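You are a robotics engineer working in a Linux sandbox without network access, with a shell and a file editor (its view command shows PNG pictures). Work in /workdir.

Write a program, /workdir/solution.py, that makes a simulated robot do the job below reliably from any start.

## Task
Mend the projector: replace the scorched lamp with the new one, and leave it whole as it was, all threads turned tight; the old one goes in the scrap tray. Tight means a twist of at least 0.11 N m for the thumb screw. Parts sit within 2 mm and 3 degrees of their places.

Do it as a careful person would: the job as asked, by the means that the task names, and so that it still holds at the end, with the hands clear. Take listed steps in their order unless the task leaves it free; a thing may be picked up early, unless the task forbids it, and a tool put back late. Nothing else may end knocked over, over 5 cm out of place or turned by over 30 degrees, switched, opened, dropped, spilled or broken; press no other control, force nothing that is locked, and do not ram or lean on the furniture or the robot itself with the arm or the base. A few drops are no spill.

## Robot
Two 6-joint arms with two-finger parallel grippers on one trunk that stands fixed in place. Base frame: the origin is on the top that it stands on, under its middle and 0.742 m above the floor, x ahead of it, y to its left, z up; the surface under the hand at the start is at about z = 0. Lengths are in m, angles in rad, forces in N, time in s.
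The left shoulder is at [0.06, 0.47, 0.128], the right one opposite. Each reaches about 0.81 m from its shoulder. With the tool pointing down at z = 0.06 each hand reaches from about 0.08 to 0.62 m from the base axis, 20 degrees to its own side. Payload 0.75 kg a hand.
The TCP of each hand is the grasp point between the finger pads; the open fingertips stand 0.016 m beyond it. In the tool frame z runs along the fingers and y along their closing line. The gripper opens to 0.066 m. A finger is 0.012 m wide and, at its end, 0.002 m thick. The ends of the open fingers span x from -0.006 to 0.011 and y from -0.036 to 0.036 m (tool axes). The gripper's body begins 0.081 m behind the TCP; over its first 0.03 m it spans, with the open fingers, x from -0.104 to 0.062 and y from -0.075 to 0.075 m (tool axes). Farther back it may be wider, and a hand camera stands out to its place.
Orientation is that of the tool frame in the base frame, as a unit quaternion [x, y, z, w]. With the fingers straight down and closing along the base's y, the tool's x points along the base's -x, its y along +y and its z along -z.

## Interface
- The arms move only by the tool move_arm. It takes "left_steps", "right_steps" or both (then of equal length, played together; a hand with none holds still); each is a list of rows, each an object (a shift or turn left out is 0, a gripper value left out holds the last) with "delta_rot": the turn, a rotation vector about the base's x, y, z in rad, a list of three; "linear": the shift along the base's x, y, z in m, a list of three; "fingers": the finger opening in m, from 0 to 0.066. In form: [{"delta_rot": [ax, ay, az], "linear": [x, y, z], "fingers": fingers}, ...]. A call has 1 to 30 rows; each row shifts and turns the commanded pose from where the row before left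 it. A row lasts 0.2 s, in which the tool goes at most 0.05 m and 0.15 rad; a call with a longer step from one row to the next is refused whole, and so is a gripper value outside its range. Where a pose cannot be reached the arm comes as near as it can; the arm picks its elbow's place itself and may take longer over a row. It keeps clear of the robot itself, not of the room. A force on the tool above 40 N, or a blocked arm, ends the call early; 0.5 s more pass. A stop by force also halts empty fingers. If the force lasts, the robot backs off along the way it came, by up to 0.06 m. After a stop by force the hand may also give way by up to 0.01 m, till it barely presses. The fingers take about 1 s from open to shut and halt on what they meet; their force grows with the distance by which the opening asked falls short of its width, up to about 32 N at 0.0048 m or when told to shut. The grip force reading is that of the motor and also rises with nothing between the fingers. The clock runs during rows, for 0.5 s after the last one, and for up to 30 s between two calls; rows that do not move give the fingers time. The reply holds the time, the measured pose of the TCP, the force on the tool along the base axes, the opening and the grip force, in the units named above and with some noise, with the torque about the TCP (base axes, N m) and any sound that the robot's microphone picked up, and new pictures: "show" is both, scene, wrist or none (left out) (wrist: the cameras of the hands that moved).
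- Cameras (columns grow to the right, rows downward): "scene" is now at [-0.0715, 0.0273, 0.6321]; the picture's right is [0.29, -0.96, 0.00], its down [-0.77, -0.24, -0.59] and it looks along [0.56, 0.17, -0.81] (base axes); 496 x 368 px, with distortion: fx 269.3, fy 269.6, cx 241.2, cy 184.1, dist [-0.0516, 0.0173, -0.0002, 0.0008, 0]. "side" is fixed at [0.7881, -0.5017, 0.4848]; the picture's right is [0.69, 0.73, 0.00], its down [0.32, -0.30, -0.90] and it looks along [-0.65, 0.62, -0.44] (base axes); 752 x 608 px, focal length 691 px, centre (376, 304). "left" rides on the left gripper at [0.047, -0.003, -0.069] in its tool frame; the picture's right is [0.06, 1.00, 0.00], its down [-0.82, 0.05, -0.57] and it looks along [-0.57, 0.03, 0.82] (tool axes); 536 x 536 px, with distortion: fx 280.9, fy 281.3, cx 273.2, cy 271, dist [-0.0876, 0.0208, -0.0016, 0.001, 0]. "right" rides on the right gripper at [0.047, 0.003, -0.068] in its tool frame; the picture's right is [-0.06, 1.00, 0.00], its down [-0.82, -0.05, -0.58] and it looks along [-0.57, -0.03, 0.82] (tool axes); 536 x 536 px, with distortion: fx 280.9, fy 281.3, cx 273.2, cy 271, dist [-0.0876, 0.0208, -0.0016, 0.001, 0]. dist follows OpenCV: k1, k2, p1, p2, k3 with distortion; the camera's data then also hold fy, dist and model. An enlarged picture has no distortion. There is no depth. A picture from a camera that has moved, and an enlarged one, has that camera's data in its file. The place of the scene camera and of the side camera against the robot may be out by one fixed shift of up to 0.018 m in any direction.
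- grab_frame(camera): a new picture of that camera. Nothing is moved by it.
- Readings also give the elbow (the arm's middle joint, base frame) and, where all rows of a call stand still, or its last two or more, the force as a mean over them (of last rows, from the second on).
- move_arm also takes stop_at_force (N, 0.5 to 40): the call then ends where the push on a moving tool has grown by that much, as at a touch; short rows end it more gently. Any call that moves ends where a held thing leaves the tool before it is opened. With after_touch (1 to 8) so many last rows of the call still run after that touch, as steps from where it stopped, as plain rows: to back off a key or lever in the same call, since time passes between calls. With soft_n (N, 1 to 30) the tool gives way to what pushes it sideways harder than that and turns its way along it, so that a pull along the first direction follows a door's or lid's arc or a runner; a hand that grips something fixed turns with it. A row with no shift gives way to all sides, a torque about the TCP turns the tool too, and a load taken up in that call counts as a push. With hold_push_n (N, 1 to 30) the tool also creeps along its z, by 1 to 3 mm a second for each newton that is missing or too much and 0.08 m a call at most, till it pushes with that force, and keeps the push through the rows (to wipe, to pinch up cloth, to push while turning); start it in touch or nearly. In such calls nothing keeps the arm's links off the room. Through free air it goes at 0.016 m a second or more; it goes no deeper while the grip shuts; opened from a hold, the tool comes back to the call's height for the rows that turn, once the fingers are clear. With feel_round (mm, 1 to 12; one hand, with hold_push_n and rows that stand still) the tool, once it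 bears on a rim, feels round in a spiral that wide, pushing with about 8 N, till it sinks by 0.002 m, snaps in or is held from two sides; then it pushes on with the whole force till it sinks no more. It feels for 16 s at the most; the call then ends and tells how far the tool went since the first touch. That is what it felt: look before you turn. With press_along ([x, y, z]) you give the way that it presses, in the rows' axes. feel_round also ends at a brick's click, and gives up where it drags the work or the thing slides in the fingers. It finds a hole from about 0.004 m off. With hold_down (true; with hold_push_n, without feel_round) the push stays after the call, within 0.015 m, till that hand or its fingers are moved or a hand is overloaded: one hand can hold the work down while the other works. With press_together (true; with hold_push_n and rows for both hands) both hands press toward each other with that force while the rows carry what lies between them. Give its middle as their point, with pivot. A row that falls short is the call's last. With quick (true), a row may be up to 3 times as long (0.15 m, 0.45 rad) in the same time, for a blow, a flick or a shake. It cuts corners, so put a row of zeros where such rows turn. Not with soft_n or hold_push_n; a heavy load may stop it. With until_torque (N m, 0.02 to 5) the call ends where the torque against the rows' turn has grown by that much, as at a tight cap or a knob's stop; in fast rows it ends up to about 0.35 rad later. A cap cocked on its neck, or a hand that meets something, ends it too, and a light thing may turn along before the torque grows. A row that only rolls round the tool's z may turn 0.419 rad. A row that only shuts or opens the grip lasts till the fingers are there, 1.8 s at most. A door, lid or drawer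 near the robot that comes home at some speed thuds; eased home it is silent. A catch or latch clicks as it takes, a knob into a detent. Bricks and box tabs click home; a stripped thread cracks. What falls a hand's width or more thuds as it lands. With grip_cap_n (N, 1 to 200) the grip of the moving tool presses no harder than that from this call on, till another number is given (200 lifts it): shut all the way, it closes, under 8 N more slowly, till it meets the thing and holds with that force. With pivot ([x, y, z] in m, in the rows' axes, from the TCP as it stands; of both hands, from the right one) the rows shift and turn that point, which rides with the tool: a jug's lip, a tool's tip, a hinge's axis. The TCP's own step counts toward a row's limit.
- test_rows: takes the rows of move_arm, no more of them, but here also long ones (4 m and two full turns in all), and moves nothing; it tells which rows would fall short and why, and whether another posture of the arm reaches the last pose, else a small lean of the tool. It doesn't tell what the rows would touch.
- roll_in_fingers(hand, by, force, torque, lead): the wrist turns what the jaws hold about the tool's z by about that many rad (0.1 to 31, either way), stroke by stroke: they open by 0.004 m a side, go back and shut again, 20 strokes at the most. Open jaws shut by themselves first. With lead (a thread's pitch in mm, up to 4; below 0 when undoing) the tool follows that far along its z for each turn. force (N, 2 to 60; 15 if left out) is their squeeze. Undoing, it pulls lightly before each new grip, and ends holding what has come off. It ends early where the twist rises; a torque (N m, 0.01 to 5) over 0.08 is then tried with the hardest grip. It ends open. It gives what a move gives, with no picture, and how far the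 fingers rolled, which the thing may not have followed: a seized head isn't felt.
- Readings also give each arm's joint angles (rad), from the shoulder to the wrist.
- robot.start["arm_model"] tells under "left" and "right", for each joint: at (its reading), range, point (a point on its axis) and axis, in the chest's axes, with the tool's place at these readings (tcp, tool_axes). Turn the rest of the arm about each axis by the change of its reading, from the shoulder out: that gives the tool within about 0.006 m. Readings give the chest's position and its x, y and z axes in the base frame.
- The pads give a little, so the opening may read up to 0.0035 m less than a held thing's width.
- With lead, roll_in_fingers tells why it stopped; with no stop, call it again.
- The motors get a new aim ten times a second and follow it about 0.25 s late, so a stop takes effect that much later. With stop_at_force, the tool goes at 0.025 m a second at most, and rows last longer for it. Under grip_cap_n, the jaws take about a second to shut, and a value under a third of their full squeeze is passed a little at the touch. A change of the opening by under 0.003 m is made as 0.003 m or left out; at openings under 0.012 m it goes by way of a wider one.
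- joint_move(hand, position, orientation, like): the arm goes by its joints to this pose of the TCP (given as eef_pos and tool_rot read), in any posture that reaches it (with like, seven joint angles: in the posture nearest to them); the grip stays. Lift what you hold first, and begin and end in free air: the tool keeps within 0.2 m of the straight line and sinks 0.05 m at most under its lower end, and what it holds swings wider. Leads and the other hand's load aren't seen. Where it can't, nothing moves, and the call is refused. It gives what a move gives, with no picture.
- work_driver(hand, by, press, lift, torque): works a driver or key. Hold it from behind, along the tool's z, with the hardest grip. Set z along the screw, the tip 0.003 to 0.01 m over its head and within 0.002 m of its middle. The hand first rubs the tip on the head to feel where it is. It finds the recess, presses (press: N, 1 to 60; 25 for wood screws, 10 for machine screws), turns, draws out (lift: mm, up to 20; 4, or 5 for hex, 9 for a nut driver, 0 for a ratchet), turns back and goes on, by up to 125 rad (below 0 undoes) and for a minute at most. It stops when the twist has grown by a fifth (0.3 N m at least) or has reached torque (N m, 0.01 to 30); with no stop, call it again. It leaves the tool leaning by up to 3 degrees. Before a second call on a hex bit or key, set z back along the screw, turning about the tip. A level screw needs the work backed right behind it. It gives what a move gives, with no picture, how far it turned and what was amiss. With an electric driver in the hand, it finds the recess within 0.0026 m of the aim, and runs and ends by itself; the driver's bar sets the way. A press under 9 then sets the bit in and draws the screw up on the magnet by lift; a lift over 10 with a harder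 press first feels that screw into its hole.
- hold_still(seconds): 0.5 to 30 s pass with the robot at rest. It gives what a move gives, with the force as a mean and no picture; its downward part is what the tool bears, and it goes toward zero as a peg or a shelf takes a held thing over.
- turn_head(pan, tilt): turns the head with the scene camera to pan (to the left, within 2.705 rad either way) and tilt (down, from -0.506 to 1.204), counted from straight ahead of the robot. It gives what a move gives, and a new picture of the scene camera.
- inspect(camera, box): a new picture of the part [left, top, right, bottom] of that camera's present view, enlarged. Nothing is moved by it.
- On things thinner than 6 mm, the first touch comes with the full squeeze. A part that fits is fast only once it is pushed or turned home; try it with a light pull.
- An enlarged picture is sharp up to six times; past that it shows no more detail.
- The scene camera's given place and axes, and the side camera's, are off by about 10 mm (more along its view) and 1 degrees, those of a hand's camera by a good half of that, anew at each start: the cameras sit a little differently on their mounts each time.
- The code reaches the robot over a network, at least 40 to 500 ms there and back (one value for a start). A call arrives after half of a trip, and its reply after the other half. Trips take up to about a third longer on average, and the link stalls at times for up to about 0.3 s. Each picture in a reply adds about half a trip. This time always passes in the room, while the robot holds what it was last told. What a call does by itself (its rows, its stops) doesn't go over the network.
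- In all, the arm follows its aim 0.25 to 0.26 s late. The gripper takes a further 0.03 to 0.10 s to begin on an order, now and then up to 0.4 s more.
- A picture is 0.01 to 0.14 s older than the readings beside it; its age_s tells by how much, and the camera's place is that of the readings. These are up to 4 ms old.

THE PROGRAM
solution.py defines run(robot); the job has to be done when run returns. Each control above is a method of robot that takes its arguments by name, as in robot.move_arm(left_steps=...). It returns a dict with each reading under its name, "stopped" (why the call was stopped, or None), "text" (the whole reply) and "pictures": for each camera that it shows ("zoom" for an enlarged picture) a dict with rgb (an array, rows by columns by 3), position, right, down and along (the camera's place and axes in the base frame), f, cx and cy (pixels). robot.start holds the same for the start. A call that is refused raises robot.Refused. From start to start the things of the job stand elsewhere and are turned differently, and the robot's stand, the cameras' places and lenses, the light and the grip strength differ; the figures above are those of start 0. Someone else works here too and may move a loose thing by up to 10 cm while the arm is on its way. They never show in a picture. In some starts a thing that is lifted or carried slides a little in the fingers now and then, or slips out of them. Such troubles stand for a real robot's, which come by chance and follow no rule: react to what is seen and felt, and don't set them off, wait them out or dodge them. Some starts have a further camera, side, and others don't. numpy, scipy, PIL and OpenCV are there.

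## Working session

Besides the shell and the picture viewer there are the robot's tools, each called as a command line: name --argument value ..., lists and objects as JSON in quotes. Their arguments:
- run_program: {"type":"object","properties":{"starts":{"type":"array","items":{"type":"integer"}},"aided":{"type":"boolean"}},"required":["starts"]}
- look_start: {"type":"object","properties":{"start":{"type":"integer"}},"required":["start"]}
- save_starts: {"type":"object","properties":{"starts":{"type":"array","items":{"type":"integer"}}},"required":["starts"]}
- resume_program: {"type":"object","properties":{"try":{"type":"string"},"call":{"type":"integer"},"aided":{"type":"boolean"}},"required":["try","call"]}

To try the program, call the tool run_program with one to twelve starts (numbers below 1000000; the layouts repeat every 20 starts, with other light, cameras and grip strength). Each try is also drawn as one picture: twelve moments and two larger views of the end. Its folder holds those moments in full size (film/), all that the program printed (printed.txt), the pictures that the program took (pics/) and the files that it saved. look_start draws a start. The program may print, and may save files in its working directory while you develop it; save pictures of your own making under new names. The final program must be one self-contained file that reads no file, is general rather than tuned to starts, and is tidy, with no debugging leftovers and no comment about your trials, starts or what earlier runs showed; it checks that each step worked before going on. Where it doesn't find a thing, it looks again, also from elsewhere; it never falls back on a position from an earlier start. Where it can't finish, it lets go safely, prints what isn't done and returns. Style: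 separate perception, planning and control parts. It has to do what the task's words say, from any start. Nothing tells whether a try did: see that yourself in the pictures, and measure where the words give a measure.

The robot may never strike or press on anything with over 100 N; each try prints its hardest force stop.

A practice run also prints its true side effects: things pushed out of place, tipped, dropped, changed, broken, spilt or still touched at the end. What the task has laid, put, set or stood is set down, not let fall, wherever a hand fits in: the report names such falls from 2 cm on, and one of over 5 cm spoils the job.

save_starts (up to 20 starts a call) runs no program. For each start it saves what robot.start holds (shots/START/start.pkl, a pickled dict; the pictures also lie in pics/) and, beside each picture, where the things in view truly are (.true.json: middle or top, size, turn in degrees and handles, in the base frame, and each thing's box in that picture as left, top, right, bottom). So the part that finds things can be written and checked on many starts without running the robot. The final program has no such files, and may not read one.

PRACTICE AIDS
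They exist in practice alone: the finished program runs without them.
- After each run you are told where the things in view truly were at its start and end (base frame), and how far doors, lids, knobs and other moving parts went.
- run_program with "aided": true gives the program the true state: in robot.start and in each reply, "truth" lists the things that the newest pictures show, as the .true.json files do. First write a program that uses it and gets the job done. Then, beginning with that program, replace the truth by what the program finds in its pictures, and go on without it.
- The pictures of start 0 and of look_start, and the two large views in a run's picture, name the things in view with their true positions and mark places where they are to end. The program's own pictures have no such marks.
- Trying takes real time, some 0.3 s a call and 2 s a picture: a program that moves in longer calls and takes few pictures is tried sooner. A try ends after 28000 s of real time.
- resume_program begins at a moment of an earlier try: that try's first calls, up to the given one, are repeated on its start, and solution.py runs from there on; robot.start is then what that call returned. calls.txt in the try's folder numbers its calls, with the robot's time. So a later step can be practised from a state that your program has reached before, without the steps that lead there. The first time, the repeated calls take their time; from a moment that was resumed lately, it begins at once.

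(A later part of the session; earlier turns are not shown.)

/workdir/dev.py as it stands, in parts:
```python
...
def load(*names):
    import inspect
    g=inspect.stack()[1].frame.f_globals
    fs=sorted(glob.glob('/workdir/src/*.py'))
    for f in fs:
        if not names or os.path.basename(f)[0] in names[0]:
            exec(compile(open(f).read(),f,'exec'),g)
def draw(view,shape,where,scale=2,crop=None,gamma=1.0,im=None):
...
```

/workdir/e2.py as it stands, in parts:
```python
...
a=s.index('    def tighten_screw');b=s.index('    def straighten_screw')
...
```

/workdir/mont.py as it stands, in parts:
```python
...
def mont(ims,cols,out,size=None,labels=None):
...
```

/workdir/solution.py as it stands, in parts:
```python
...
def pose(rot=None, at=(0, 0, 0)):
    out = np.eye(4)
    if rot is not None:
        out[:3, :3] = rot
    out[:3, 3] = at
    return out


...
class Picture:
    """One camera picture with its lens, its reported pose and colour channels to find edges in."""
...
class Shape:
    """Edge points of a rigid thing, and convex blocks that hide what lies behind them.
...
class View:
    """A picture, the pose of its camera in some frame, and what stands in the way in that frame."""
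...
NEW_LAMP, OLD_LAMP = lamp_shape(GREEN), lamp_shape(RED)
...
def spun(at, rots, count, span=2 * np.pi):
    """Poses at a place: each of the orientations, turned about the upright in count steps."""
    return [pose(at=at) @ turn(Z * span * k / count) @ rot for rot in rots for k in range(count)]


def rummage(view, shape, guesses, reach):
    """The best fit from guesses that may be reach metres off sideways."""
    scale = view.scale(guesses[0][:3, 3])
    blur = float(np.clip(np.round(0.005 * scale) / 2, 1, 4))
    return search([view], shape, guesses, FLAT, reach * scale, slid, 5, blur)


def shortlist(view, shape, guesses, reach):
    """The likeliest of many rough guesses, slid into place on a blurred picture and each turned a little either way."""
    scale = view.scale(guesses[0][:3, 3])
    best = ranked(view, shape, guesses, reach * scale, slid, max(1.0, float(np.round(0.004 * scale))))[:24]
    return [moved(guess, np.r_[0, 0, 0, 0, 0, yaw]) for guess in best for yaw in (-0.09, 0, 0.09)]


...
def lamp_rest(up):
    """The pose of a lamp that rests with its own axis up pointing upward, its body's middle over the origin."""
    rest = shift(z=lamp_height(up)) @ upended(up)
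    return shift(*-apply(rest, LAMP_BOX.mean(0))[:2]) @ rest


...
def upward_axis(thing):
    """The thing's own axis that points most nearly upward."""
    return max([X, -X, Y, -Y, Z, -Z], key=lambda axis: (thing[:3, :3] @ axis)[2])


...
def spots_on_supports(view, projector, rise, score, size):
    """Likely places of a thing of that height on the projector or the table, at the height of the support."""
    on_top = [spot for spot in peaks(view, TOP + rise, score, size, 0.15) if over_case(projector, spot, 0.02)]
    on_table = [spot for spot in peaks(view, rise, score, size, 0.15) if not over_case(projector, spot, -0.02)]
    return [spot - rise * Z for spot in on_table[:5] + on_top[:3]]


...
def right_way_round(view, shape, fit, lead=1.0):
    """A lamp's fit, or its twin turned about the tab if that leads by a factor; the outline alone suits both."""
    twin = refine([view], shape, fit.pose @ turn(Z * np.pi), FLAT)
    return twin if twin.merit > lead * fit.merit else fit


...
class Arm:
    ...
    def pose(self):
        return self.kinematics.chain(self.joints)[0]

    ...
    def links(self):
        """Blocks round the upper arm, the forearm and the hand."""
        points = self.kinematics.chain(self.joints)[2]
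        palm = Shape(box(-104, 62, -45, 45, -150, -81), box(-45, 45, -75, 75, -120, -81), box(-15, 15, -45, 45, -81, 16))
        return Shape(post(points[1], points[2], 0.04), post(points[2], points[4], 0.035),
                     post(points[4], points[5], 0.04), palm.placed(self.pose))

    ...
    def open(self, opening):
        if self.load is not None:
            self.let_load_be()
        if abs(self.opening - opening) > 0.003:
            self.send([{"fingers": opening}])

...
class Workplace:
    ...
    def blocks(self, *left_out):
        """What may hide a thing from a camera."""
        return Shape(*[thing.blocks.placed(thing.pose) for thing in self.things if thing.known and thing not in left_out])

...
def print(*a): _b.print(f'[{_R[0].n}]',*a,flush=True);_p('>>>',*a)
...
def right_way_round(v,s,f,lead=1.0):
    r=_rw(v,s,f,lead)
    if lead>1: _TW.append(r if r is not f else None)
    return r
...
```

```bash
cd /workdir && ls runs/061_start149/pics | head -90 | tr '\n' ' '; cat mont.py; sed -n 1,12p runs/061_start149/calls.txt
```

```text
000_left.json 000_left.png 000_right.json 000_right.png 000_scene.json 000_scene.png 000_side.json 000_side.png 004_scene.json 004_scene.png 007_left.json 007_left.png 010_scene.json 010_scene.png 011_zoom.json 011_zoom.png 012_zoom.json 012_zoom.png 013_zoom.json 013_zoom.png 014_zoom.json 014_zoom.png 016_zoom.json 016_zoom.png 017_zoom.json 017_zoom.png 018_zoom.json 018_zoom.png 020_zoom.json 020_zoom.png 021_scene.json 021_scene.png 022_zoom.json 022_zoom.png 023_zoom.json 023_zoom.png 024_zoom.json 024_zoom.png 025_zoom.json 025_zoom.png 027_zoom.json 027_zoom.png 028_zoom.json 028_zoom.png 029_zoom.json 029_zoom.png 031_zoom.json 031_zoom.png 032_scene.json 032_scene.png 033_zoom.json 033_zoom.png 034_zoom.json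 034_zoom.png 035_zoom.json 035_zoom.png 036_zoom.json 036_zoom.png 037_zoom.json 037_zoom.png 039_zoom.json 039_zoom.png 040_zoom.json 040_zoom.png 041_zoom.json 041_zoom.png 042_zoom.json 042_zoom.png 044_scene.json 044_scene.png 045_zoom.json 045_zoom.png 046_zoom.json 046_zoom.png 047_zoom.json 047_zoom.png 048_zoom.json 048_zoom.png 049_zoom.json 049_zoom.png 051_zoom.json 051_zoom.png 052_zoom.json 052_zoom.png 053_zoom.json 053_zoom.png 054_scene.json 054_scene.png 055_zoom.json 055_zoom.png import sys,cv2,numpy as np
def mont(ims,cols,out,size=None,labels=None):
    ims=[cv2.imread(i) if isinstance(i,str) else i for i in ims]
    if size is None: size=(ims[0].shape[1],ims[0].shape[0])
    ims=[cv2.resize(i,size,interpolation=cv2.INTER_AREA if i.shape[1]>size[0] else cv2.INTER_CUBIC) for i in ims]
    if labels:
        for i,l in zip(ims,labels):
            cv2.putText(i,str(l),(4,16),0,0.55,(0,0,0),3);cv2.putText(i,str(l),(4,16),0,0.55,(0,255,255),1)
    while len(ims)%cols: ims.append(np.zeros_like(ims[0]))
    cv2.imwrite(out,np.vstack([np.hstack(ims[i:i+cols]) for i in range(0,len(ims),cols)]))
if __name__=='__main__':
    import os
    out=sys.argv[1];cols=int(sys.argv[2]);w=int(sys.argv[3]);fs=sys.argv[4:]
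    im=cv2.imread(fs[0]);mont(fs,cols,out,(w,int(w*im.shape[0]/im.shape[1])),[os.path.basename(f)[:-4] for f in fs])
1 5.1 s move_arm
2 9.1 s move_arm
3 10.4 s turn_head
4 16.7 s move_arm
5 16.8 s grab_frame
6 22.7 s move_arm
7 23.8 s turn_head
8 23.9 s inspect
9 25.0 s inspect
10 27.0 s inspect
11 29.2 s inspect
12 31.2 s inspect
```

```bash
cd /workdir && ls runs/061_start149/pics/*scene.png | head -9; python3 mont.py /tmp/m.png 3 560 $(ls runs/061_start149/pics/*scene.png | head -9); ls runs/061_start149/pics/*.png | head -90 | sed 's/.*\///' | tr '\n' ' '
```

```text
runs/061_start149/pics/000_scene.png
runs/061_start149/pics/004_scene.png
runs/061_start149/pics/010_scene.png
runs/061_start149/pics/021_scene.png
runs/061_start149/pics/032_scene.png
runs/061_start149/pics/044_scene.png
runs/061_start149/pics/054_scene.png
runs/061_start149/pics/064_scene.png
runs/061_start149/pics/074_scene.png
000_left.png 000_right.png 000_scene.png 000_side.png 004_scene.png 007_left.png 010_scene.png 011_zoom.png 012_zoom.png 013_zoom.png 014_zoom.png 016_zoom.png 017_zoom.png 018_zoom.png 020_zoom.png 021_scene.png 022_zoom.png 023_zoom.png 024_zoom.png 025_zoom.png 027_zoom.png 028_zoom.png 029_zoom.png 031_zoom.png 032_scene.png 033_zoom.png 034_zoom.png 035_zoom.png 036_zoom.png 037_zoom.png 039_zoom.png 040_zoom.png 041_zoom.png 042_zoom.png 044_scene.png 045_zoom.png 046_zoom.png 047_zoom.png 048_zoom.png 049_zoom.png 051_zoom.png 052_zoom.png 053_zoom.png 054_scene.png 055_zoom.png 056_zoom.png 057_zoom.png 058_zoom.png 059_zoom.png 061_zoom.png 062_zoom.png 063_zoom.png 064_scene.png 065_zoom.png 066_zoom.png 067_zoom.png 068_zoom.png 069_zoom.png 071_zoom.png 072_zoom.png 073_zoom.png 074_scene.png 075_zoom.png 076_zoom.png 077_zoom.png 078_zoom.png 079_zoom.png 080_zoom.png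 082_zoom.png 083_zoom.png 084_zoom.png 085_scene.png 086_zoom.png 087_zoom.png 089_left.png 095_left.png 100_left.png 102_left.png 107_left.png 118_left.png 121_left.png 125_left.png 127_left.png 139_left.png 151_left.png 162_left.png 172_left.png 181_left.png 191_left.png 201_left.png 
```

View /tmp/m.png

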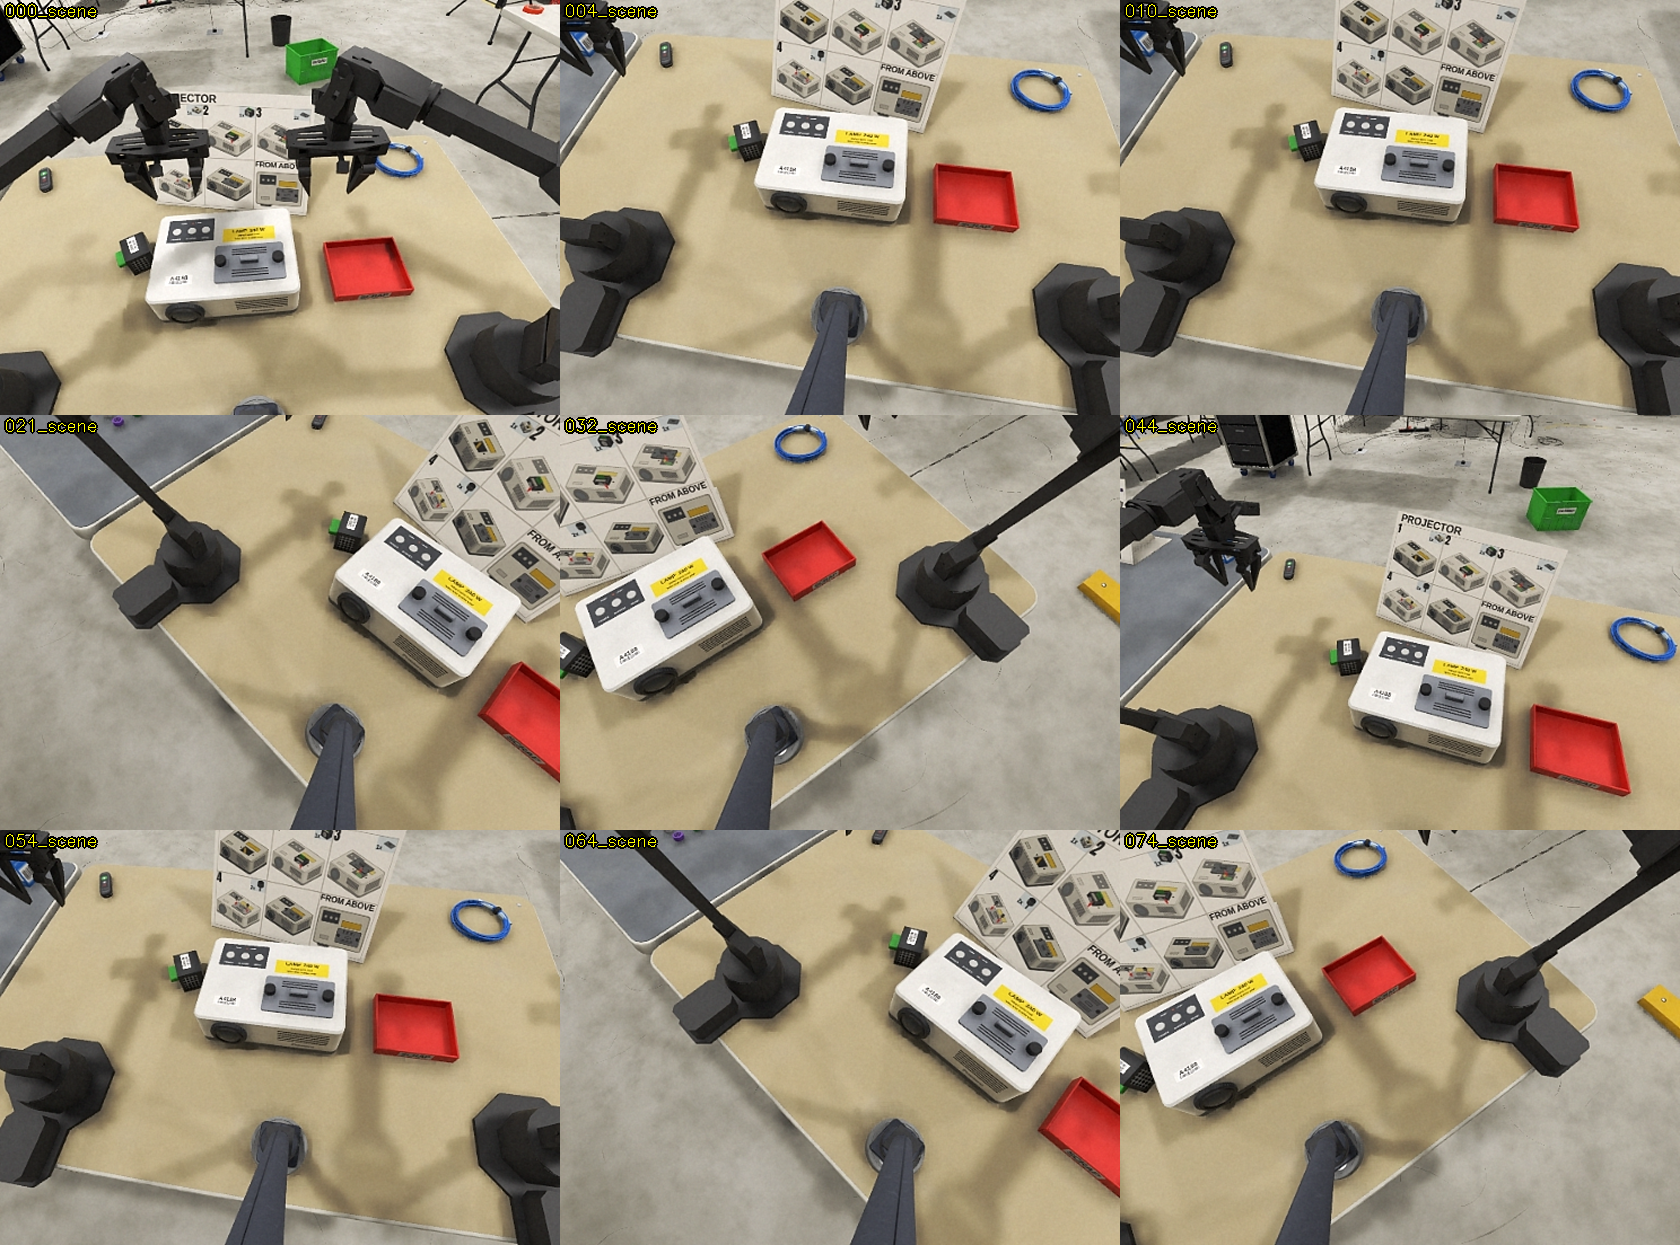

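```bash
cd /workdir && cat xv.py; cat build.py; sed -n 1,200p devtail.py
```

```text
import sys
open('/workdir/solution.py','w').write(open(sys.argv[1]).read().replace('__V__',repr(sys.argv[2])))
import sys,glob
s=''.join(open(f).read() for f in sorted(glob.glob('/workdir/src/*.py')))
if len(sys.argv)>1:
    cfg=eval('dict('+sys.argv[1]+')')
    if 'state' in cfg:
        cfg['state']=glob.glob('/workdir/runs/'+cfg['state']+'*')[0]; cfg.setdefault('first',int(cfg['state'].split('state_')[1].split('_')[0]));print(cfg['state'])
    if 'hook' in cfg: cfg['hook']=open(cfg['hook']).read()
    s+=open('/workdir/devtail.py').read().replace('__CFG__',repr(cfg))
open('/workdir/solution.py','w').write(s);compile(s,'solution.py','exec');print(len(s.splitlines()),'lines')

# ===================== DEV ONLY =====================
import sys as _sys, pickle as _pickle, time as _time, os as _os, json as _json, traceback as _tb
_sys.path.insert(0,'/workdir')
from dev import draw as _draw
np.set_printoptions(precision=4,suppress=True,linewidth=190)
CFG=__CFG__
class _Log:
    def __init__(s,robot,n=0): s._r=robot;s.n=n;s.start=robot.start;s.Refused=robot.Refused;s.t=robot.start.get('t',0);s.last=robot.start
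    def __getattr__(s,k):
        f=getattr(s._r,k)
        def g(**a):
            r=f(**a);s.n+=1;s.last=r;s.t=r.get('t',s.t)
            _pickle.dump((s.n,k,a,{x:y for x,y in r.items() if x not in('pictures','text','truth')}),open('log.pkl','ab'))
            odd={x:y for x,y in r.items() if y is not None and not x.startswith(('left_','right_','chest','head')) and x not in('text','t','pictures','truth','arm_model','taken') and 'stopped in' not in x and 'joints allow' not in x and 'so far' not in x}
            if odd and k!='inspect': _p('   !',k,str(odd)[:230])
            return r
        return g
_R=[None]
import builtins as _b
def _p(*a): _b.print(f'{_R[0].n:4d} {_R[0].t:5.0f}',*a,file=open('dev.txt','a'),flush=True)
def print(*a): _b.print(f'[{_R[0].n}]',*a,flush=True);_p('>>>',*a)
def _f6(g): return f'{(g[:3]*1e3).round(1)}{np.degrees(g[3:]).round(1)}'.replace('  ',' ')
def _wrap(cls,name,after=None,before=None):
    f=getattr(cls,name)
    def g(self,*a,**k):
        b=before(self,*a,**k) if before else None
        r=f(self,*a,**k)
        if after: after(self,r,b,*a,**k)
        return r
    setattr(cls,name,g)
_FITS=[];_track=track
def track(view,shape,where,reach,*a,**k):
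    f=_track(view,shape,where,reach,*a,**k);_FITS.append((view,shape,f,where));return f
_TW=[];_rw=right_way_round
def right_way_round(v,s,f,lead=1.0):
    r=_rw(v,s,f,lead)
    if lead>1: _TW.append(r if r is not f else None)
    return r
def _spot(self,r,b,arm,picture,thing,*a,**k):
    view,shape,f,where=_FITS[-1];del _FITS[:]
    if _TW and _TW[-1] is not None: f=_TW[-1];_p('  TWIN')
    del _TW[:]
    quiet=thing is self.projector and f.share>.8 and np.abs(gap(where,f.pose)[:3]).max()<.002 and not CFG.get('loud')
    if not quiet: _p('  spot',arm.name[0],thing.name,r,f'{f.share:.2f}/{int(f.count)}','d',_f6(gap(where,f.pose)),'dq',np.degrees(arm.kinematics.offsets).round(1),('local '+_f6(gap(np.eye(4),thing.local))) if thing.base is self.projector else '')
    if f.share<.7 or CFG.get('loud'):
        cv2.imwrite(f'fit_{_R[0].n:04d}_{thing.name.replace(" ","")}.jpg',_draw(view,shape,f.pose,2,gamma=.7))
    _pickle.dump((_R[0].n,arm.name,thing.name,view.camera,where,f.pose,f.share,f.count,arm.pose,arm.opening,view.obstacles.blocks),open('fits.pkl','ab'))
_wrap(Workplace,'spot',_spot)
_wrap(Workplace,'detect',lambda s,r,b,thing,*a:_p('  detect',thing.name,r,_f6(gap(np.eye(4),thing.pose)) if r else '',f'{_time.process_time()-b:.1f}s'),lambda *a:_time.process_time())
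_wrap(Arm,'settle',lambda s,r,b,target,within:(_R[0].n-b>4) and _p('  settle',_R[0].n-b,(s.miss(target)*1e3).round(1)),lambda *a,**k:_R[0].n)
_wrap(Arm,'travel',lambda s,r,b,goal,o:_p('  travel',s.name[0],goal[:3,3].round(3),'miss',(s.miss(goal)*1e3).round(1),f'{_R[0].t-b:.0f}s','sag',(s.sag*1e3).round()),lambda *a:_R[0].t)
_wrap(Arm,'push',lambda s,r,b,force:abs(force[2])>3 and _p('  push',force[2],r,'moved',_f6(gap(b,s.pose)),'F',_R[0].last[s.name+'_wrist_force'],s.opening),lambda s,f:s.pose)
_wrap(Arm,'touch_down',lambda s,r,b,e,*a,**k:_p('  touch',r,_f6(gap(e,s.pose))))
_wrap(Arm,'close',lambda s,r,b,w,*a:abs(w-.0215)>1e-4 and _p('  closed',w,s.opening))
_wrap(Arm,'calibrate',lambda s,r,b,p:s.mount is not b and _p('  mount',s.name[0],round(s.mount_share,2),_f6(gap(b,s.mount))),lambda s,p:s.mount)
_wrap(Workplace,'screw_height',lambda s,r,b,arm,side:_p('  screw',side,round(r*1e3,2)))
_wrap(Arm,'roll',lambda s,r,b,angle,*a,**k:(abs(angle)<.06 or not r) and _p('  roll',round(angle,2),r,round(s.twist,3)))
_wrap(Handling,'aim',lambda s,r,b,*a,**k:_p('  aim',_R[0].n-b,round(r*1e3,1)),lambda *a,**k:_R[0].n)
_search=search
def search(views,shape,*a,**k):
    f=_search(views,shape,*a,**k)
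    if shape is SCREW: _SF[:]=[views[0],f]
    return f
_SF=[]
def _screw(s,r,b,arm,picture,side):
    v,f=_SF;_p('  spot screw',side,f'{f.share:.2f}/{int(f.count)}',_f6(gap(hanging(side),r.local)))
    if CFG.get('loud') or f.share<.55: cv2.imwrite(f'fit_{_R[0].n:04d}_screw{side}.jpg',_draw(v,SCREW,f.pose,2,gamma=.7))
_wrap(Workplace,'spot_screw',_screw)
_wrap(Job,'meet_inserts',lambda s,r,b,arm:_p('  met',_R[0].n-b,(apply(s.on_projector(s.cover),SCREW_TIPS)*1e3-[[0,-56,0],[0,56,0]]).round(1).tolist()),lambda *a:_R[0].n)
_wrap(Handling,'off_target',lambda s,r,b,*a:_p('  off',np.round(np.array(r)*1e3,1),'z',round(s.on_projector(a[0].load)[2,3]*1e3,1)))
_wrap(Handling,'pick',None,lambda s,arm,t,g:_p(' pick',t.name,g.width,'lean',round(np.degrees(g.lean(t.pose))),_f6(gap(np.eye(4),t.pose))))
class _Pk(_pickle.Pickler):
    def persistent_id(s,o): return 'robot' if o is _R[0] else ('cls:'+o.__name__ if isinstance(o,type) and o.__name__ in globals() and o.__module__==__name__ else ('glob:'+_G[id(o)] if id(o) in _G else None))
class _Un(_pickle.Unpickler):
    def persistent_load(s,k): return _R[0] if k=='robot' else globals()[k.split(':')[1]]
_G={id(v):k for k,v in globals().items() if k.isupper() and isinstance(v,(Shape,np.ndarray))}
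def _recover(self):
    if CFG.get('halt',1): raise SystemExit
_wrap(Job,'recover',None,_recover)
def _dump(job,k):
    for a in job.arms: a.heard=a.heard[-500:]
    _Pk(open(f'state_{k}.pkl','wb')).dump((_R[0].n,job))
_steps=Job.steps
def _logged(self):
    def one(k,name,step):
        def g():
            _p('STEP',k,name);_dump(self,f'{k}_{_R[0].n}')
            if k==CFG.get('stop'): raise SystemExit
            if CFG.get('hook'): exec(CFG['hook'],globals(),dict(job=self,k=k))
            step()
        return name,g
    return [one(k,*s) for k,s in enumerate(_steps(self)) if k>=CFG.get('first',0) and k not in CFG.get('skip',())]
Job.steps=_logged
_run=run
def run(robot):
    _R[0]=robot=_Log(robot)
    if CFG.get('state'):
        robot.n,job=_Un(open(CFG['state'],'rb')).load()
        cls=Job
        class _Same(cls):
            def __new__(c,robot): return job
        globals()['Job']=_Same
    try: _run(robot)
    except SystemExit: pass
    print('END t',round(_R[0].t),'cpu',round(_time.process_time()))
```

```bash
cd /workdir && cat src/b_fit.py
```

```text
# ----------------------------------------------------------------------------------------------
# Perception: fitting the edges of a known shape to pictures
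# ----------------------------------------------------------------------------------------------

# Channels of a picture. STARK is the brightness, damped so that only strong edges count.
LIGHT, STARK, BLUE, GREEN, YELLOW, RED, WARM = CHANNELS = range(7)


class Picture:
    """One camera picture with its lens, its reported pose and colour channels to find edges in."""

    def __init__(self, data):
        self.rgb = np.asarray(data["rgb"], np.float32)
        self.height, self.width = self.rgb.shape[:2]
        self.focal = np.array([data["f"], data.get("fy", data["f"])], float)
        self.centre = np.array([data["cx"], data["cy"]], float) - 0.5
        self.dist = np.array(data.get("dist", np.zeros(5)), float)
        axes = np.column_stack([data["right"], data["down"], data["along"]])
        self.reported = pose(Rotation.from_matrix(axes).as_matrix(), data["position"])
        r, g, b = np.moveaxis(self.rgb, 2, 0)
        self.channels = [(r + g + b) / 3, (r + g + b) / 18, b.copy(), 2 * (g - (r + b) / 2) - np.abs(r - b) / 2,
                         np.minimum(r, g) - b, r - np.maximum(g, b), 2 * r - b]
        self._cache = {}

    def project(self, points):
        """Pixels of points given in the camera's frame."""
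        depth = np.maximum(points[..., 2], 1e-4)
        x, y = np.clip(points[..., 0] / depth, -3, 3), np.clip(points[..., 1] / depth, -3, 3)
        k1, k2, p1, p2, k3 = self.dist
        r2 = x * x + y * y
        gain = 1 + r2 * (k1 + r2 * (k2 + r2 * k3))
        return self.centre + self.focal * np.stack(
            [x * gain + 2 * p1 * x * y + p2 * (r2 + 2 * x * x),
             y * gain + 2 * p2 * x * y + p1 * (r2 + 2 * y * y)], -1)

    def rays(self, pixels):
        """Directions of pixels in the camera's frame."""
        pixels = np.atleast_2d(np.asarray(pixels, float))
        rays = np.c_[(pixels - self.centre) / self.focal, np.ones(len(pixels))]
        for _ in range(8):
            rays[:, :2] += (pixels - self.project(rays)) / self.focal
        return rays

    def inside(self, pixels, margin=2):
        return np.all((pixels > margin) & (pixels < [self.width - 1 - margin, self.height - 1 - margin]), -1)

    def smooth(self, channel, blur):
        if (channel, blur) not in self._cache:
            self._cache[channel, blur] = cv2.GaussianBlur(self.channels[channel], (0, 0), blur)
        return self._cache[channel, blur]

    def sample(self, channel, pixels, blur=0.6):
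        pixels = np.asarray(pixels, np.float32).reshape(-1, *np.shape(pixels)[-2:])
        return cv2.remap(self.smooth(channel, blur), pixels[..., 0].copy(), pixels[..., 1].copy(),
                         cv2.INTER_LINEAR, borderMode=cv2.BORDER_REPLICATE)

    def slopes(self, blur):
        """For each channel the direction in which it rises; the length saturates at 1 on clear edges."""
        if ("slopes", blur) not in self._cache:
            floor = (self.smooth(LIGHT, 2 * blur) + 25) * 0.05 / blur
            out = []
            for channel in CHANNELS:
                dy, dx = np.gradient(self.smooth(channel, blur))
                out.append(np.dstack([dx, dy]) / np.sqrt(dx * dx + dy * dy + floor * floor)[..., None])
            self._cache["slopes", blur] = np.pad(np.array(out), [(0, 0), (1, 1), (1, 1), (0, 0)])
        return self._cache["slopes", blur]


class Shape:
    """Edge points of a rigid thing, and convex blocks that hide what lies behind them.

    Each edge point holds its place, its tangent, the side on which its colour channel is higher and
    the normals of the two faces that meet there; it shows when just one of these faces the camera.
    Shapes are drawn in millimetres and kept in metres.
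    """

    def __init__(self, *parts):
        self.edges = np.concatenate([np.zeros((0, 5, 3))] + [p.edges for p in parts])
        self.channel = np.concatenate([np.zeros(0, int)] + [p.channel for p in parts])
        self.blocks = [block for p in parts for block in p.blocks]

    def placed(self, where):
        out = Shape(self)
        out.edges = self.edges @ where[:3, :3].T
        out.edges[:, 0] += where[:3, 3]
        out.blocks = [block @ inv(where) for block in self.blocks]
        return out

    def bare(self, margin=0.0):
        """The blocks alone, grown by a margin, for a thing that only stands in the way."""
        out = Shape()
        out.blocks = [block - [0, 0, 0, margin] for block in self.blocks]
        return out

    def showing(self, eye):
        """Which edge points are seen from the point eye."""
        view = eye - self.edges[:, 0]
        view /= np.linalg.norm(view, axis=1, keepdims=True)
        facing = np.einsum("nkj,nj->nk", self.edges[:, 3:], view)
        seen = (facing[:, 0] > 1e-6) != (facing[:, 1] > 1e-6)
        seen[seen] = ~self.hides(self.edges[seen, 0], eye)
        return seen

    def hides(self, points, eye):
        """Which points lie behind a block, seen from the point eye."""
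        hidden = np.zeros(len(points), bool)
        for block in self.blocks:
            at_point = points @ block[:, :3].T + block[:, 3] + 0.05 * MM
            at_eye = block[:, :3] @ eye + block[:, 3] + 0.05 * MM
            with np.errstate(divide="ignore", invalid="ignore"):
                crossing = at_point / (at_point - at_eye)
            enters = np.where(at_point > 0, np.where(at_eye > 0, np.inf, crossing), 0).max(1)
            leaves = np.where((at_point <= 0) & (at_eye > 0), crossing, 1).min(1)
            hidden |= enters < leaves
        return hidden


def line(a, b, side, channel, faces=(Z, (0, 0, 0)), step=2.0, trim=0.0):
    """An edge from a to b whose channel is higher toward side."""
    a, b = np.asarray(a, float), np.asarray(b, float)
    length = np.linalg.norm(b - a)
    count = max(1, int((length - 2 * trim) / step + 0.37))
    out = Shape()
    out.edges = np.tile([a, unit(b - a), unit(side), faces[0], faces[1]], (count, 1, 1))
    out.edges[:, 0] = MM * (a + np.outer(trim + (np.arange(count) + 0.5) / count * (length - 2 * trim), unit(b - a)))
    out.channel = np.full(count, channel)
    return out


def patch(corners, channel, higher_inside, step=2.0, trim=0.0):
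    """The border of a flat printed patch; the corners run anticlockwise, seen from outside."""
    corners = np.asarray(corners, float)
    normal = unit(np.cross(corners[1] - corners[0], corners[2] - corners[1]))
    sign = 1 if higher_inside else -1
    return Shape(*[line(a, b, sign * np.cross(normal, b - a), channel, (normal, np.zeros(3)), step, trim)
                   for a, b in zip(corners, np.roll(corners, -1, 0))])


def block(corners):
    out = Shape()
    out.blocks = [np.unique(ConvexHull(MM * np.asarray(corners, float)).equations.round(7), axis=0)]
    return out


def solid(rings, channel, higher_inside, step=2.0, skip_foot=False):
    """The outline of a convex body stacked from level, anticlockwise rings of corners."""
    rings = np.asarray(rings, float)
    ahead = np.roll(rings, -1, 1)
    walls = np.cross(ahead[:-1] - rings[:-1], rings[1:] - rings[:-1])
    walls /= np.linalg.norm(walls, axis=2, keepdims=True)
    count = rings.shape[1]
    layers = np.concatenate([np.tile(-Z, (1, count, 1)), walls, np.tile(Z, (1, count, 1))])
    sign = -1 if higher_inside else 1
    parts = [block(rings.reshape(-1, 3))]
    for k in range(len(rings)):
        for i in range(count):
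            if k or not skip_foot:
                faces = layers[k, i], layers[k + 1, i]
                parts.append(line(rings[k, i], ahead[k, i], sign * sum(faces), channel, faces, step))
            if k + 1 < len(rings):
                faces = walls[k, i - 1], walls[k, i]
                parts.append(line(rings[k, i], rings[k + 1, i], sign * sum(faces), channel, faces, step))
    return Shape(*parts)


def rectangle(x0, x1, y0, y1, z, radius=0.0, cuts=4):
    """Anticlockwise corners of a level rectangle, rounded if a radius is given."""
    corners = []
    for k, (x, y) in enumerate([(x1 - radius, y1 - radius), (x0 + radius, y1 - radius),
                                (x0 + radius, y0 + radius), (x1 - radius, y0 + radius)]):
        for a in (k + np.linspace(0, 1, cuts + 1 if radius else 1)) * np.pi / 2:
            corners.append((x + radius * np.cos(a), y + radius * np.sin(a), z))
    return np.array(corners)


def circle(x, y, z, radius, cuts=24):
    a = (np.arange(cuts) + 0.5) * 2 * np.pi / cuts
    return np.c_[x + radius * np.cos(a), y + radius * np.sin(a), np.full(cuts, z)]


class View:
    """A picture, the pose of its camera in some frame, and what stands in the way in that frame."""

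    def __init__(self, picture, camera, obstacles=None):
        self.picture, self.camera = picture, camera
        self.obstacles = obstacles or Shape()

    def pixels(self, points):
        return self.picture.project(apply(inv(self.camera), points))

    def scale(self, point):
        """Pixels per metre at a point."""
        return self.picture.focal[0] / np.linalg.norm(point - self.camera[:3, 3])

    def on_level(self, pixels, height):
        """Where the rays of pixels meet a level plane."""
        rays = self.picture.rays(pixels) @ self.camera[:3, :3].T
        return self.camera[:3, 3] + rays * ((height - self.camera[2, 3]) / rays[:, 2:])

    def outline(self, shape, where):
        """Indices, pixels and picture normals (toward the higher side) of the edge points in sight."""
        eye = self.camera[:3, 3]
        index = np.flatnonzero(shape.showing(apply(inv(where), eye)))
        to_camera = inv(self.camera) @ where
        points = apply(to_camera, shape.edges[index, 0])
        tangent, side = np.moveaxis(shape.edges[index, 1:3] @ to_camera[:3, :3].T, 1, 0)
        pixels = self.picture.project(points)
        along = self.picture.project(points + 1e-4 * tangent) - pixels
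        normals = along[:, ::-1] * [1, -1] / (np.linalg.norm(along, axis=1, keepdims=True) + 1e-12)
        normals *= np.sign(np.sum(normals * (self.picture.project(points + 1e-4 * side) - pixels), 1))[:, None]
        broadside = np.linalg.norm(np.cross(points, tangent), axis=1) / np.linalg.norm(points, axis=1)
        thinned = index * 0.618 % 1 < 1.3 * broadside      # foreshortened edges would count for too much
        keep = thinned & (points[:, 2] > 0.01) & self.picture.inside(pixels)
        keep[keep] = ~self.obstacles.hides(apply(where, shape.edges[index[keep], 0]), eye)
        return index[keep], pixels[keep], normals[keep]

    def offsets(self, channels, pixels, normals, reach):
        """How far along each normal the clearest rising edge lies, and a weight for its clearness."""
        steps = np.arange(-reach - 1, reach + 1.01, 0.5)
        along = normals[:, None, ::-1] * [1, -1]
        profile = np.zeros((len(pixels), len(steps)))
        for channel in np.unique(channels):
            pick = channels == channel
            across = pixels[pick, None] + normals[pick, None] * steps[:, None]
            profile[pick] = sum(self.picture.sample(channel, across + k * along[pick]) for k in (-1, 0, 1)) / 3
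        rise = profile[:, 2:] - profile[:, :-2]
        steps = steps[1:-1]
        peaks = np.where((rise[:, 1:-1] >= rise[:, :-2]) & (rise[:, 1:-1] > rise[:, 2:]), rise[:, 1:-1], 0)
        best = 1 + np.argmax(peaks * (1 - 0.6 * (steps[1:-1] / reach) ** 2), 1)
        rows = np.arange(len(pixels))
        before, top, after = rise[rows, best - 1], rise[rows, best], rise[rows, best + 1]
        fine = np.clip(0.5 * (after - before) / np.maximum(2 * top - before - after, 1e-6), -0.5, 0.5)
        contrast = peaks[rows, best - 1] / (self.picture.sample(LIGHT, pixels, 2.0)[0] + 25)
        return steps[best] + 0.5 * fine, np.clip((contrast - 0.025) / 0.04, 0, 1)

    def best_shift(self, shape, where, reach, blur=1.5):
        """Score and size of the picture shift within reach that best lays the outline on edges."""
        index, pixels, normals = self.outline(shape, where)
        if len(index) < 10:
            return -1.0, np.zeros(2)
        thin = slice(None, None, max(1, len(index) // 200))
        channels, pixels, normals = shape.channel[index[thin]], pixels[thin], normals[thin]
        steps = np.arange(-int(reach / blur), int(reach / blur) + 1) * blur
        u = np.clip(np.rint(pixels[:, :1] + steps).astype(int) + 1, 0, self.picture.width + 1)
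        v = np.clip(np.rint(pixels[:, 1:] + steps).astype(int) + 1, 0, self.picture.height + 1)
        slopes = self.picture.slopes(blur)[channels[:, None, None], v[:, :, None], u[:, None, :]]
        scores = np.mean(np.maximum(np.einsum("nvuk,nk->nvu", slopes, normals.astype(np.float32)), 0) ** 3, 0)
        row, column = np.unravel_index(np.argmax(scores), scores.shape)
        return scores[row, column], np.array([steps[column], steps[row]])


class Fit:
    """A fitted pose, with the share and count of edge points that agree with it.

    firmness is that share again, among the points that pin the pose down in its least confirmed direction.
    """

    def __init__(self, where, share=0.0, count=0.0, firmness=0.0):
        self.pose, self.share, self.count, self.firmness = where, share, count, firmness
        self.merit = share * np.sqrt(count)

    def good(self, share=0.6, count=35):
        return self.share >= share and self.count >= count


def nudged(where, step):
    """A pose shifted and turned along its own axes."""
    return where @ pose(turn(step[3:])[:3, :3], step[:3])


def refine(views, shape, start, slack, reaches=(8, 5, 3, 2, 2), prior=None):
    """Pose of a shape near start that lays its edges on the pictures' edges.

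    slack holds how far the pose may be expected to shift and turn from prior along its own axes.
    """
    where, prior = start, start if prior is None else prior
    stiffness = np.diag(1 / np.asarray(slack, float) ** 2)
    for reach in reaches:
        rows, misses, weights = [], [], []
        for view in views:
            index, pixels, normals = view.outline(shape, where)
            if len(index) == 0:
                continue
            miss, weight = view.offsets(shape.channel[index], pixels, normals, reach)
            points = shape.edges[index, 0]
            pull = np.stack([np.sum((view.pixels(apply(where, points + 1e-5 * axis)) - pixels) * normals, 1) / 1e-5
                             for axis in np.eye(3)], 1)
            rows.append(np.c_[pull, np.cross(points, pull)])
            misses.append(miss)
            weights.append(weight)
        if not rows:
            return Fit(start)
        rows, misses, weights = np.concatenate(rows), np.concatenate(misses), np.concatenate(weights)
        drift = inv(prior) @ where
        drift = np.r_[drift[:3, 3], rotvec(drift)]
        step = np.zeros(6)
        for width in np.geomspace(1.5 * reach, max(0.5 * reach, 1.0), 6):
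            trust = weights * np.maximum(1 - ((misses - rows @ step) / width) ** 2, 0) ** 2
            normal = rows.T @ (rows * trust[:, None]) + stiffness
            step = np.linalg.solve(normal, rows.T @ (trust * misses) - stiffness @ drift)
        where = nudged(where, step)
    agree = weights * (np.abs(misses - rows @ step) < 0.8)
    confirmed = np.linalg.solve(rows.T @ rows + stiffness, rows.T @ (rows * agree[:, None]) + stiffness)
    return Fit(where, agree.mean(), agree.sum(), np.linalg.eigvals(confirmed).real.min())


def swung(view, where, shift_px):
    """A pose swung about the camera so that its picture moves by about shift_px."""
    tilt = shift_px / view.picture.focal
    return view.camera @ turn([-tilt[1], tilt[0], 0]) @ inv(view.camera) @ where


def slid(view, where, shift_px):
    """A pose slid level so that its picture moves by shift_px."""
    start = view.pixels(where[:3, 3])
    return pose(where[:3, :3], view.on_level(start + shift_px, where[2, 3])[0])


def ranked(view, shape, guesses, reach, move, blur):
    """Guessed poses, each shifted by up to reach pixels onto the picture's edges, best first."""
    scored = [(*view.best_shift(shape, guess, reach, blur), guess) for guess in guesses]
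    return [move(view, guess, shift_px) for _, shift_px, guess in sorted(scored, key=lambda item: -item[0])]


def search(views, shape, guesses, slack, reach, move=swung, keep=3, blur=1.5, prior=None):
    """The best fit from several guessed poses, each first shifted by up to reach pixels."""
    starts = ranked(views[0], shape, guesses, reach, move, blur)[:keep]
    return max((refine(views, shape, start, slack, prior=prior) for start in starts), key=lambda fit: fit.merit)
```

```bash
cd /workdir && python3 build.py && cat > t149.py <<'E'
import sys,json,glob,pickle,numpy as np,cv2,os
from PIL import Image
import solution as S
from solution import *
from dev import draw
np.set_printoptions(precision=3,suppress=True)
run_='runs/061_start149'
class Un(pickle.Unpickler):
    def persistent_load(s,k): return None if k=='robot' else getattr(S,k.split(':')[1])
n,job=Un(open(run_+'/state_1_43.pkl','rb')).load()
print('head error',job.head.error[:3,3],'proj',job.projector.pose[:3,3])
def pic(f):
    d=json.load(open(f[:-4]+'.json'));d['rgb']=np.array(Image.open(f).convert('RGB'));return d
d=pic(run_+'/pics/010_scene.png');print({k:v for k,v in d.items() if k!='rgb'})
obst=Shape(job.stand,*[a.links() for a in job.arms],job.blocks(job.new_lamp))
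ims=[]
for sc,zs in [('010',['012']),('021',['023']),('044',['046']),('054',['056']),('064',['066']),('085',['087'])]:
    p=Picture(pic(f'{run_}/pics/{sc}_scene.png'));v=View(p,job.head.error@p.reported,obst)
    spots=spots_on_supports(v,job.projector.pose,0.035,is_dark,0.07);print(sc,np.array(spots).round(2).tolist())
    for z in zs:
        p=Picture(pic(f'{run_}/pics/{z}_zoom.png'))
        for ob in (obst,None):
            near=View(p,job.head.error@p.reported,ob)
            rests = [lamp_rest(up) for up in (X, Z, -X, Y, -Y)]
            g=shortlist(near,NEW_LAMP,spun(spots[0],rests,24),0.055)
            f=right_way_round(near,NEW_LAMP,rummage(near,NEW_LAMP,g,0.016))
            print('  ',z,ob is None,round(f.share,2),int(f.count),round(f.firmness,2),f.pose[:3,3],upward_axis(f.pose))
            ims.append(draw(near,NEW_LAMP,f.pose,1,gamma=.7))
from mont import mont
mont(ims,4,'/tmp/m.png')
E
python3 t149.py
```

```text
2014 lines
head error [-0.001 -0.018  0.   ] proj [ 0.272 -0.006  0.107]
{'position': [-0.0829, 0.0118, 0.6186], 'right': [0.1506, -0.9886, 0.0], 'down': [-0.8814, -0.1343, -0.4529], 'along': [0.4477, 0.0682, -0.8916], 'f': 269.5, 'cx': 241.2, 'cy': 184.1, 'fy': 269.7, 'dist': [-0.0516, 0.0173, -0.0002, 0.0008, 0], 'model': 'radial', 'age_s': 0.088}
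010 [[0.34, 0.28, 0.0], [0.02, 0.38, 0.0], [0.03, -0.39, 0.0], [0.53, -0.11, 0.0], [0.19, 0.12, 0.0], [0.42, -0.09, 0.11], [0.34, 0.11, 0.11]]
   012 False 0.71 116 0.19 [0.386 0.277 0.029] [0. 1. 0.]
   012 True 0.73 188 0.32 [0.34  0.284 0.05 ] [1. 0. 0.]
021 [[0.36, 0.28, 0.0], [0.04, 0.38, 0.0], [0.55, -0.12, 0.0], [0.63, -0.08, 0.0], [0.19, 0.12, 0.0], [0.43, -0.09, 0.11], [0.35, 0.1, 0.11]]
   023 False 0.73 123 0.37 [0.404 0.275 0.023] [0. 1. 0.]
   023 True 0.71 124 0.35 [0.404 0.275 0.023] [0. 1. 0.]
044 [[0.34, 0.27, 0.0], [0.02, 0.38, 0.0], [0.52, -0.12, 0.0], [0.19, 0.11, 0.0], [0.63, 0.59, 0.0], [0.42, -0.09, 0.11], [0.34, 0.09, 0.11]]
   046 False 0.71 112 0.22 [0.387 0.27  0.022] [0. 1. 0.]
   046 True 0.69 182 0.26 [0.34  0.276 0.049] [1. 0. 0.]
054 [[0.34, 0.28, 0.0], [0.02, 0.38, 0.0], [0.03, -0.39, 0.0], [0.53, -0.11, 0.0], [0.19, 0.12, 0.0], [0.42, -0.09, 0.11], [0.34, 0.11, 0.11]]
   056 False 0.71 115 0.19 [0.386 0.277 0.029] [0. 1. 0.]
   056 True 0.66 171 0.32 [0.339 0.283 0.052] [1. 0. 0.]
064 [[0.36, 0.28, 0.0], [0.04, 0.38, 0.0], [0.55, -0.12, 0.0], [0.63, -0.08, 0.0], [0.19, 0.12, 0.0], [0.43, -0.09, 0.11], [0.35, 0.11, 0.11]]
   066 False 0.71 120 0.36 [0.404 0.275 0.023] [0. 1. 0.]
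   066 True 0.7 122 0.35 [0.404 0.275 0.023] [0. 1. 0.]
085 [[0.34, 0.27, 0.0], [0.02, 0.38, 0.0], [0.52, -0.12, 0.0], [0.19, 0.11, 0.0], [0.63, 0.59, 0.0], [0.42, -0.1, 0.11], [0.34, 0.09, 0.11]]
   087 False 0.84 205 0.33 [0.339 0.276 0.05 ] [1. 0. 0.]
   087 True 0.8 210 0.31 [0.339 0.275 0.05 ] [1. 0. 0.]
```

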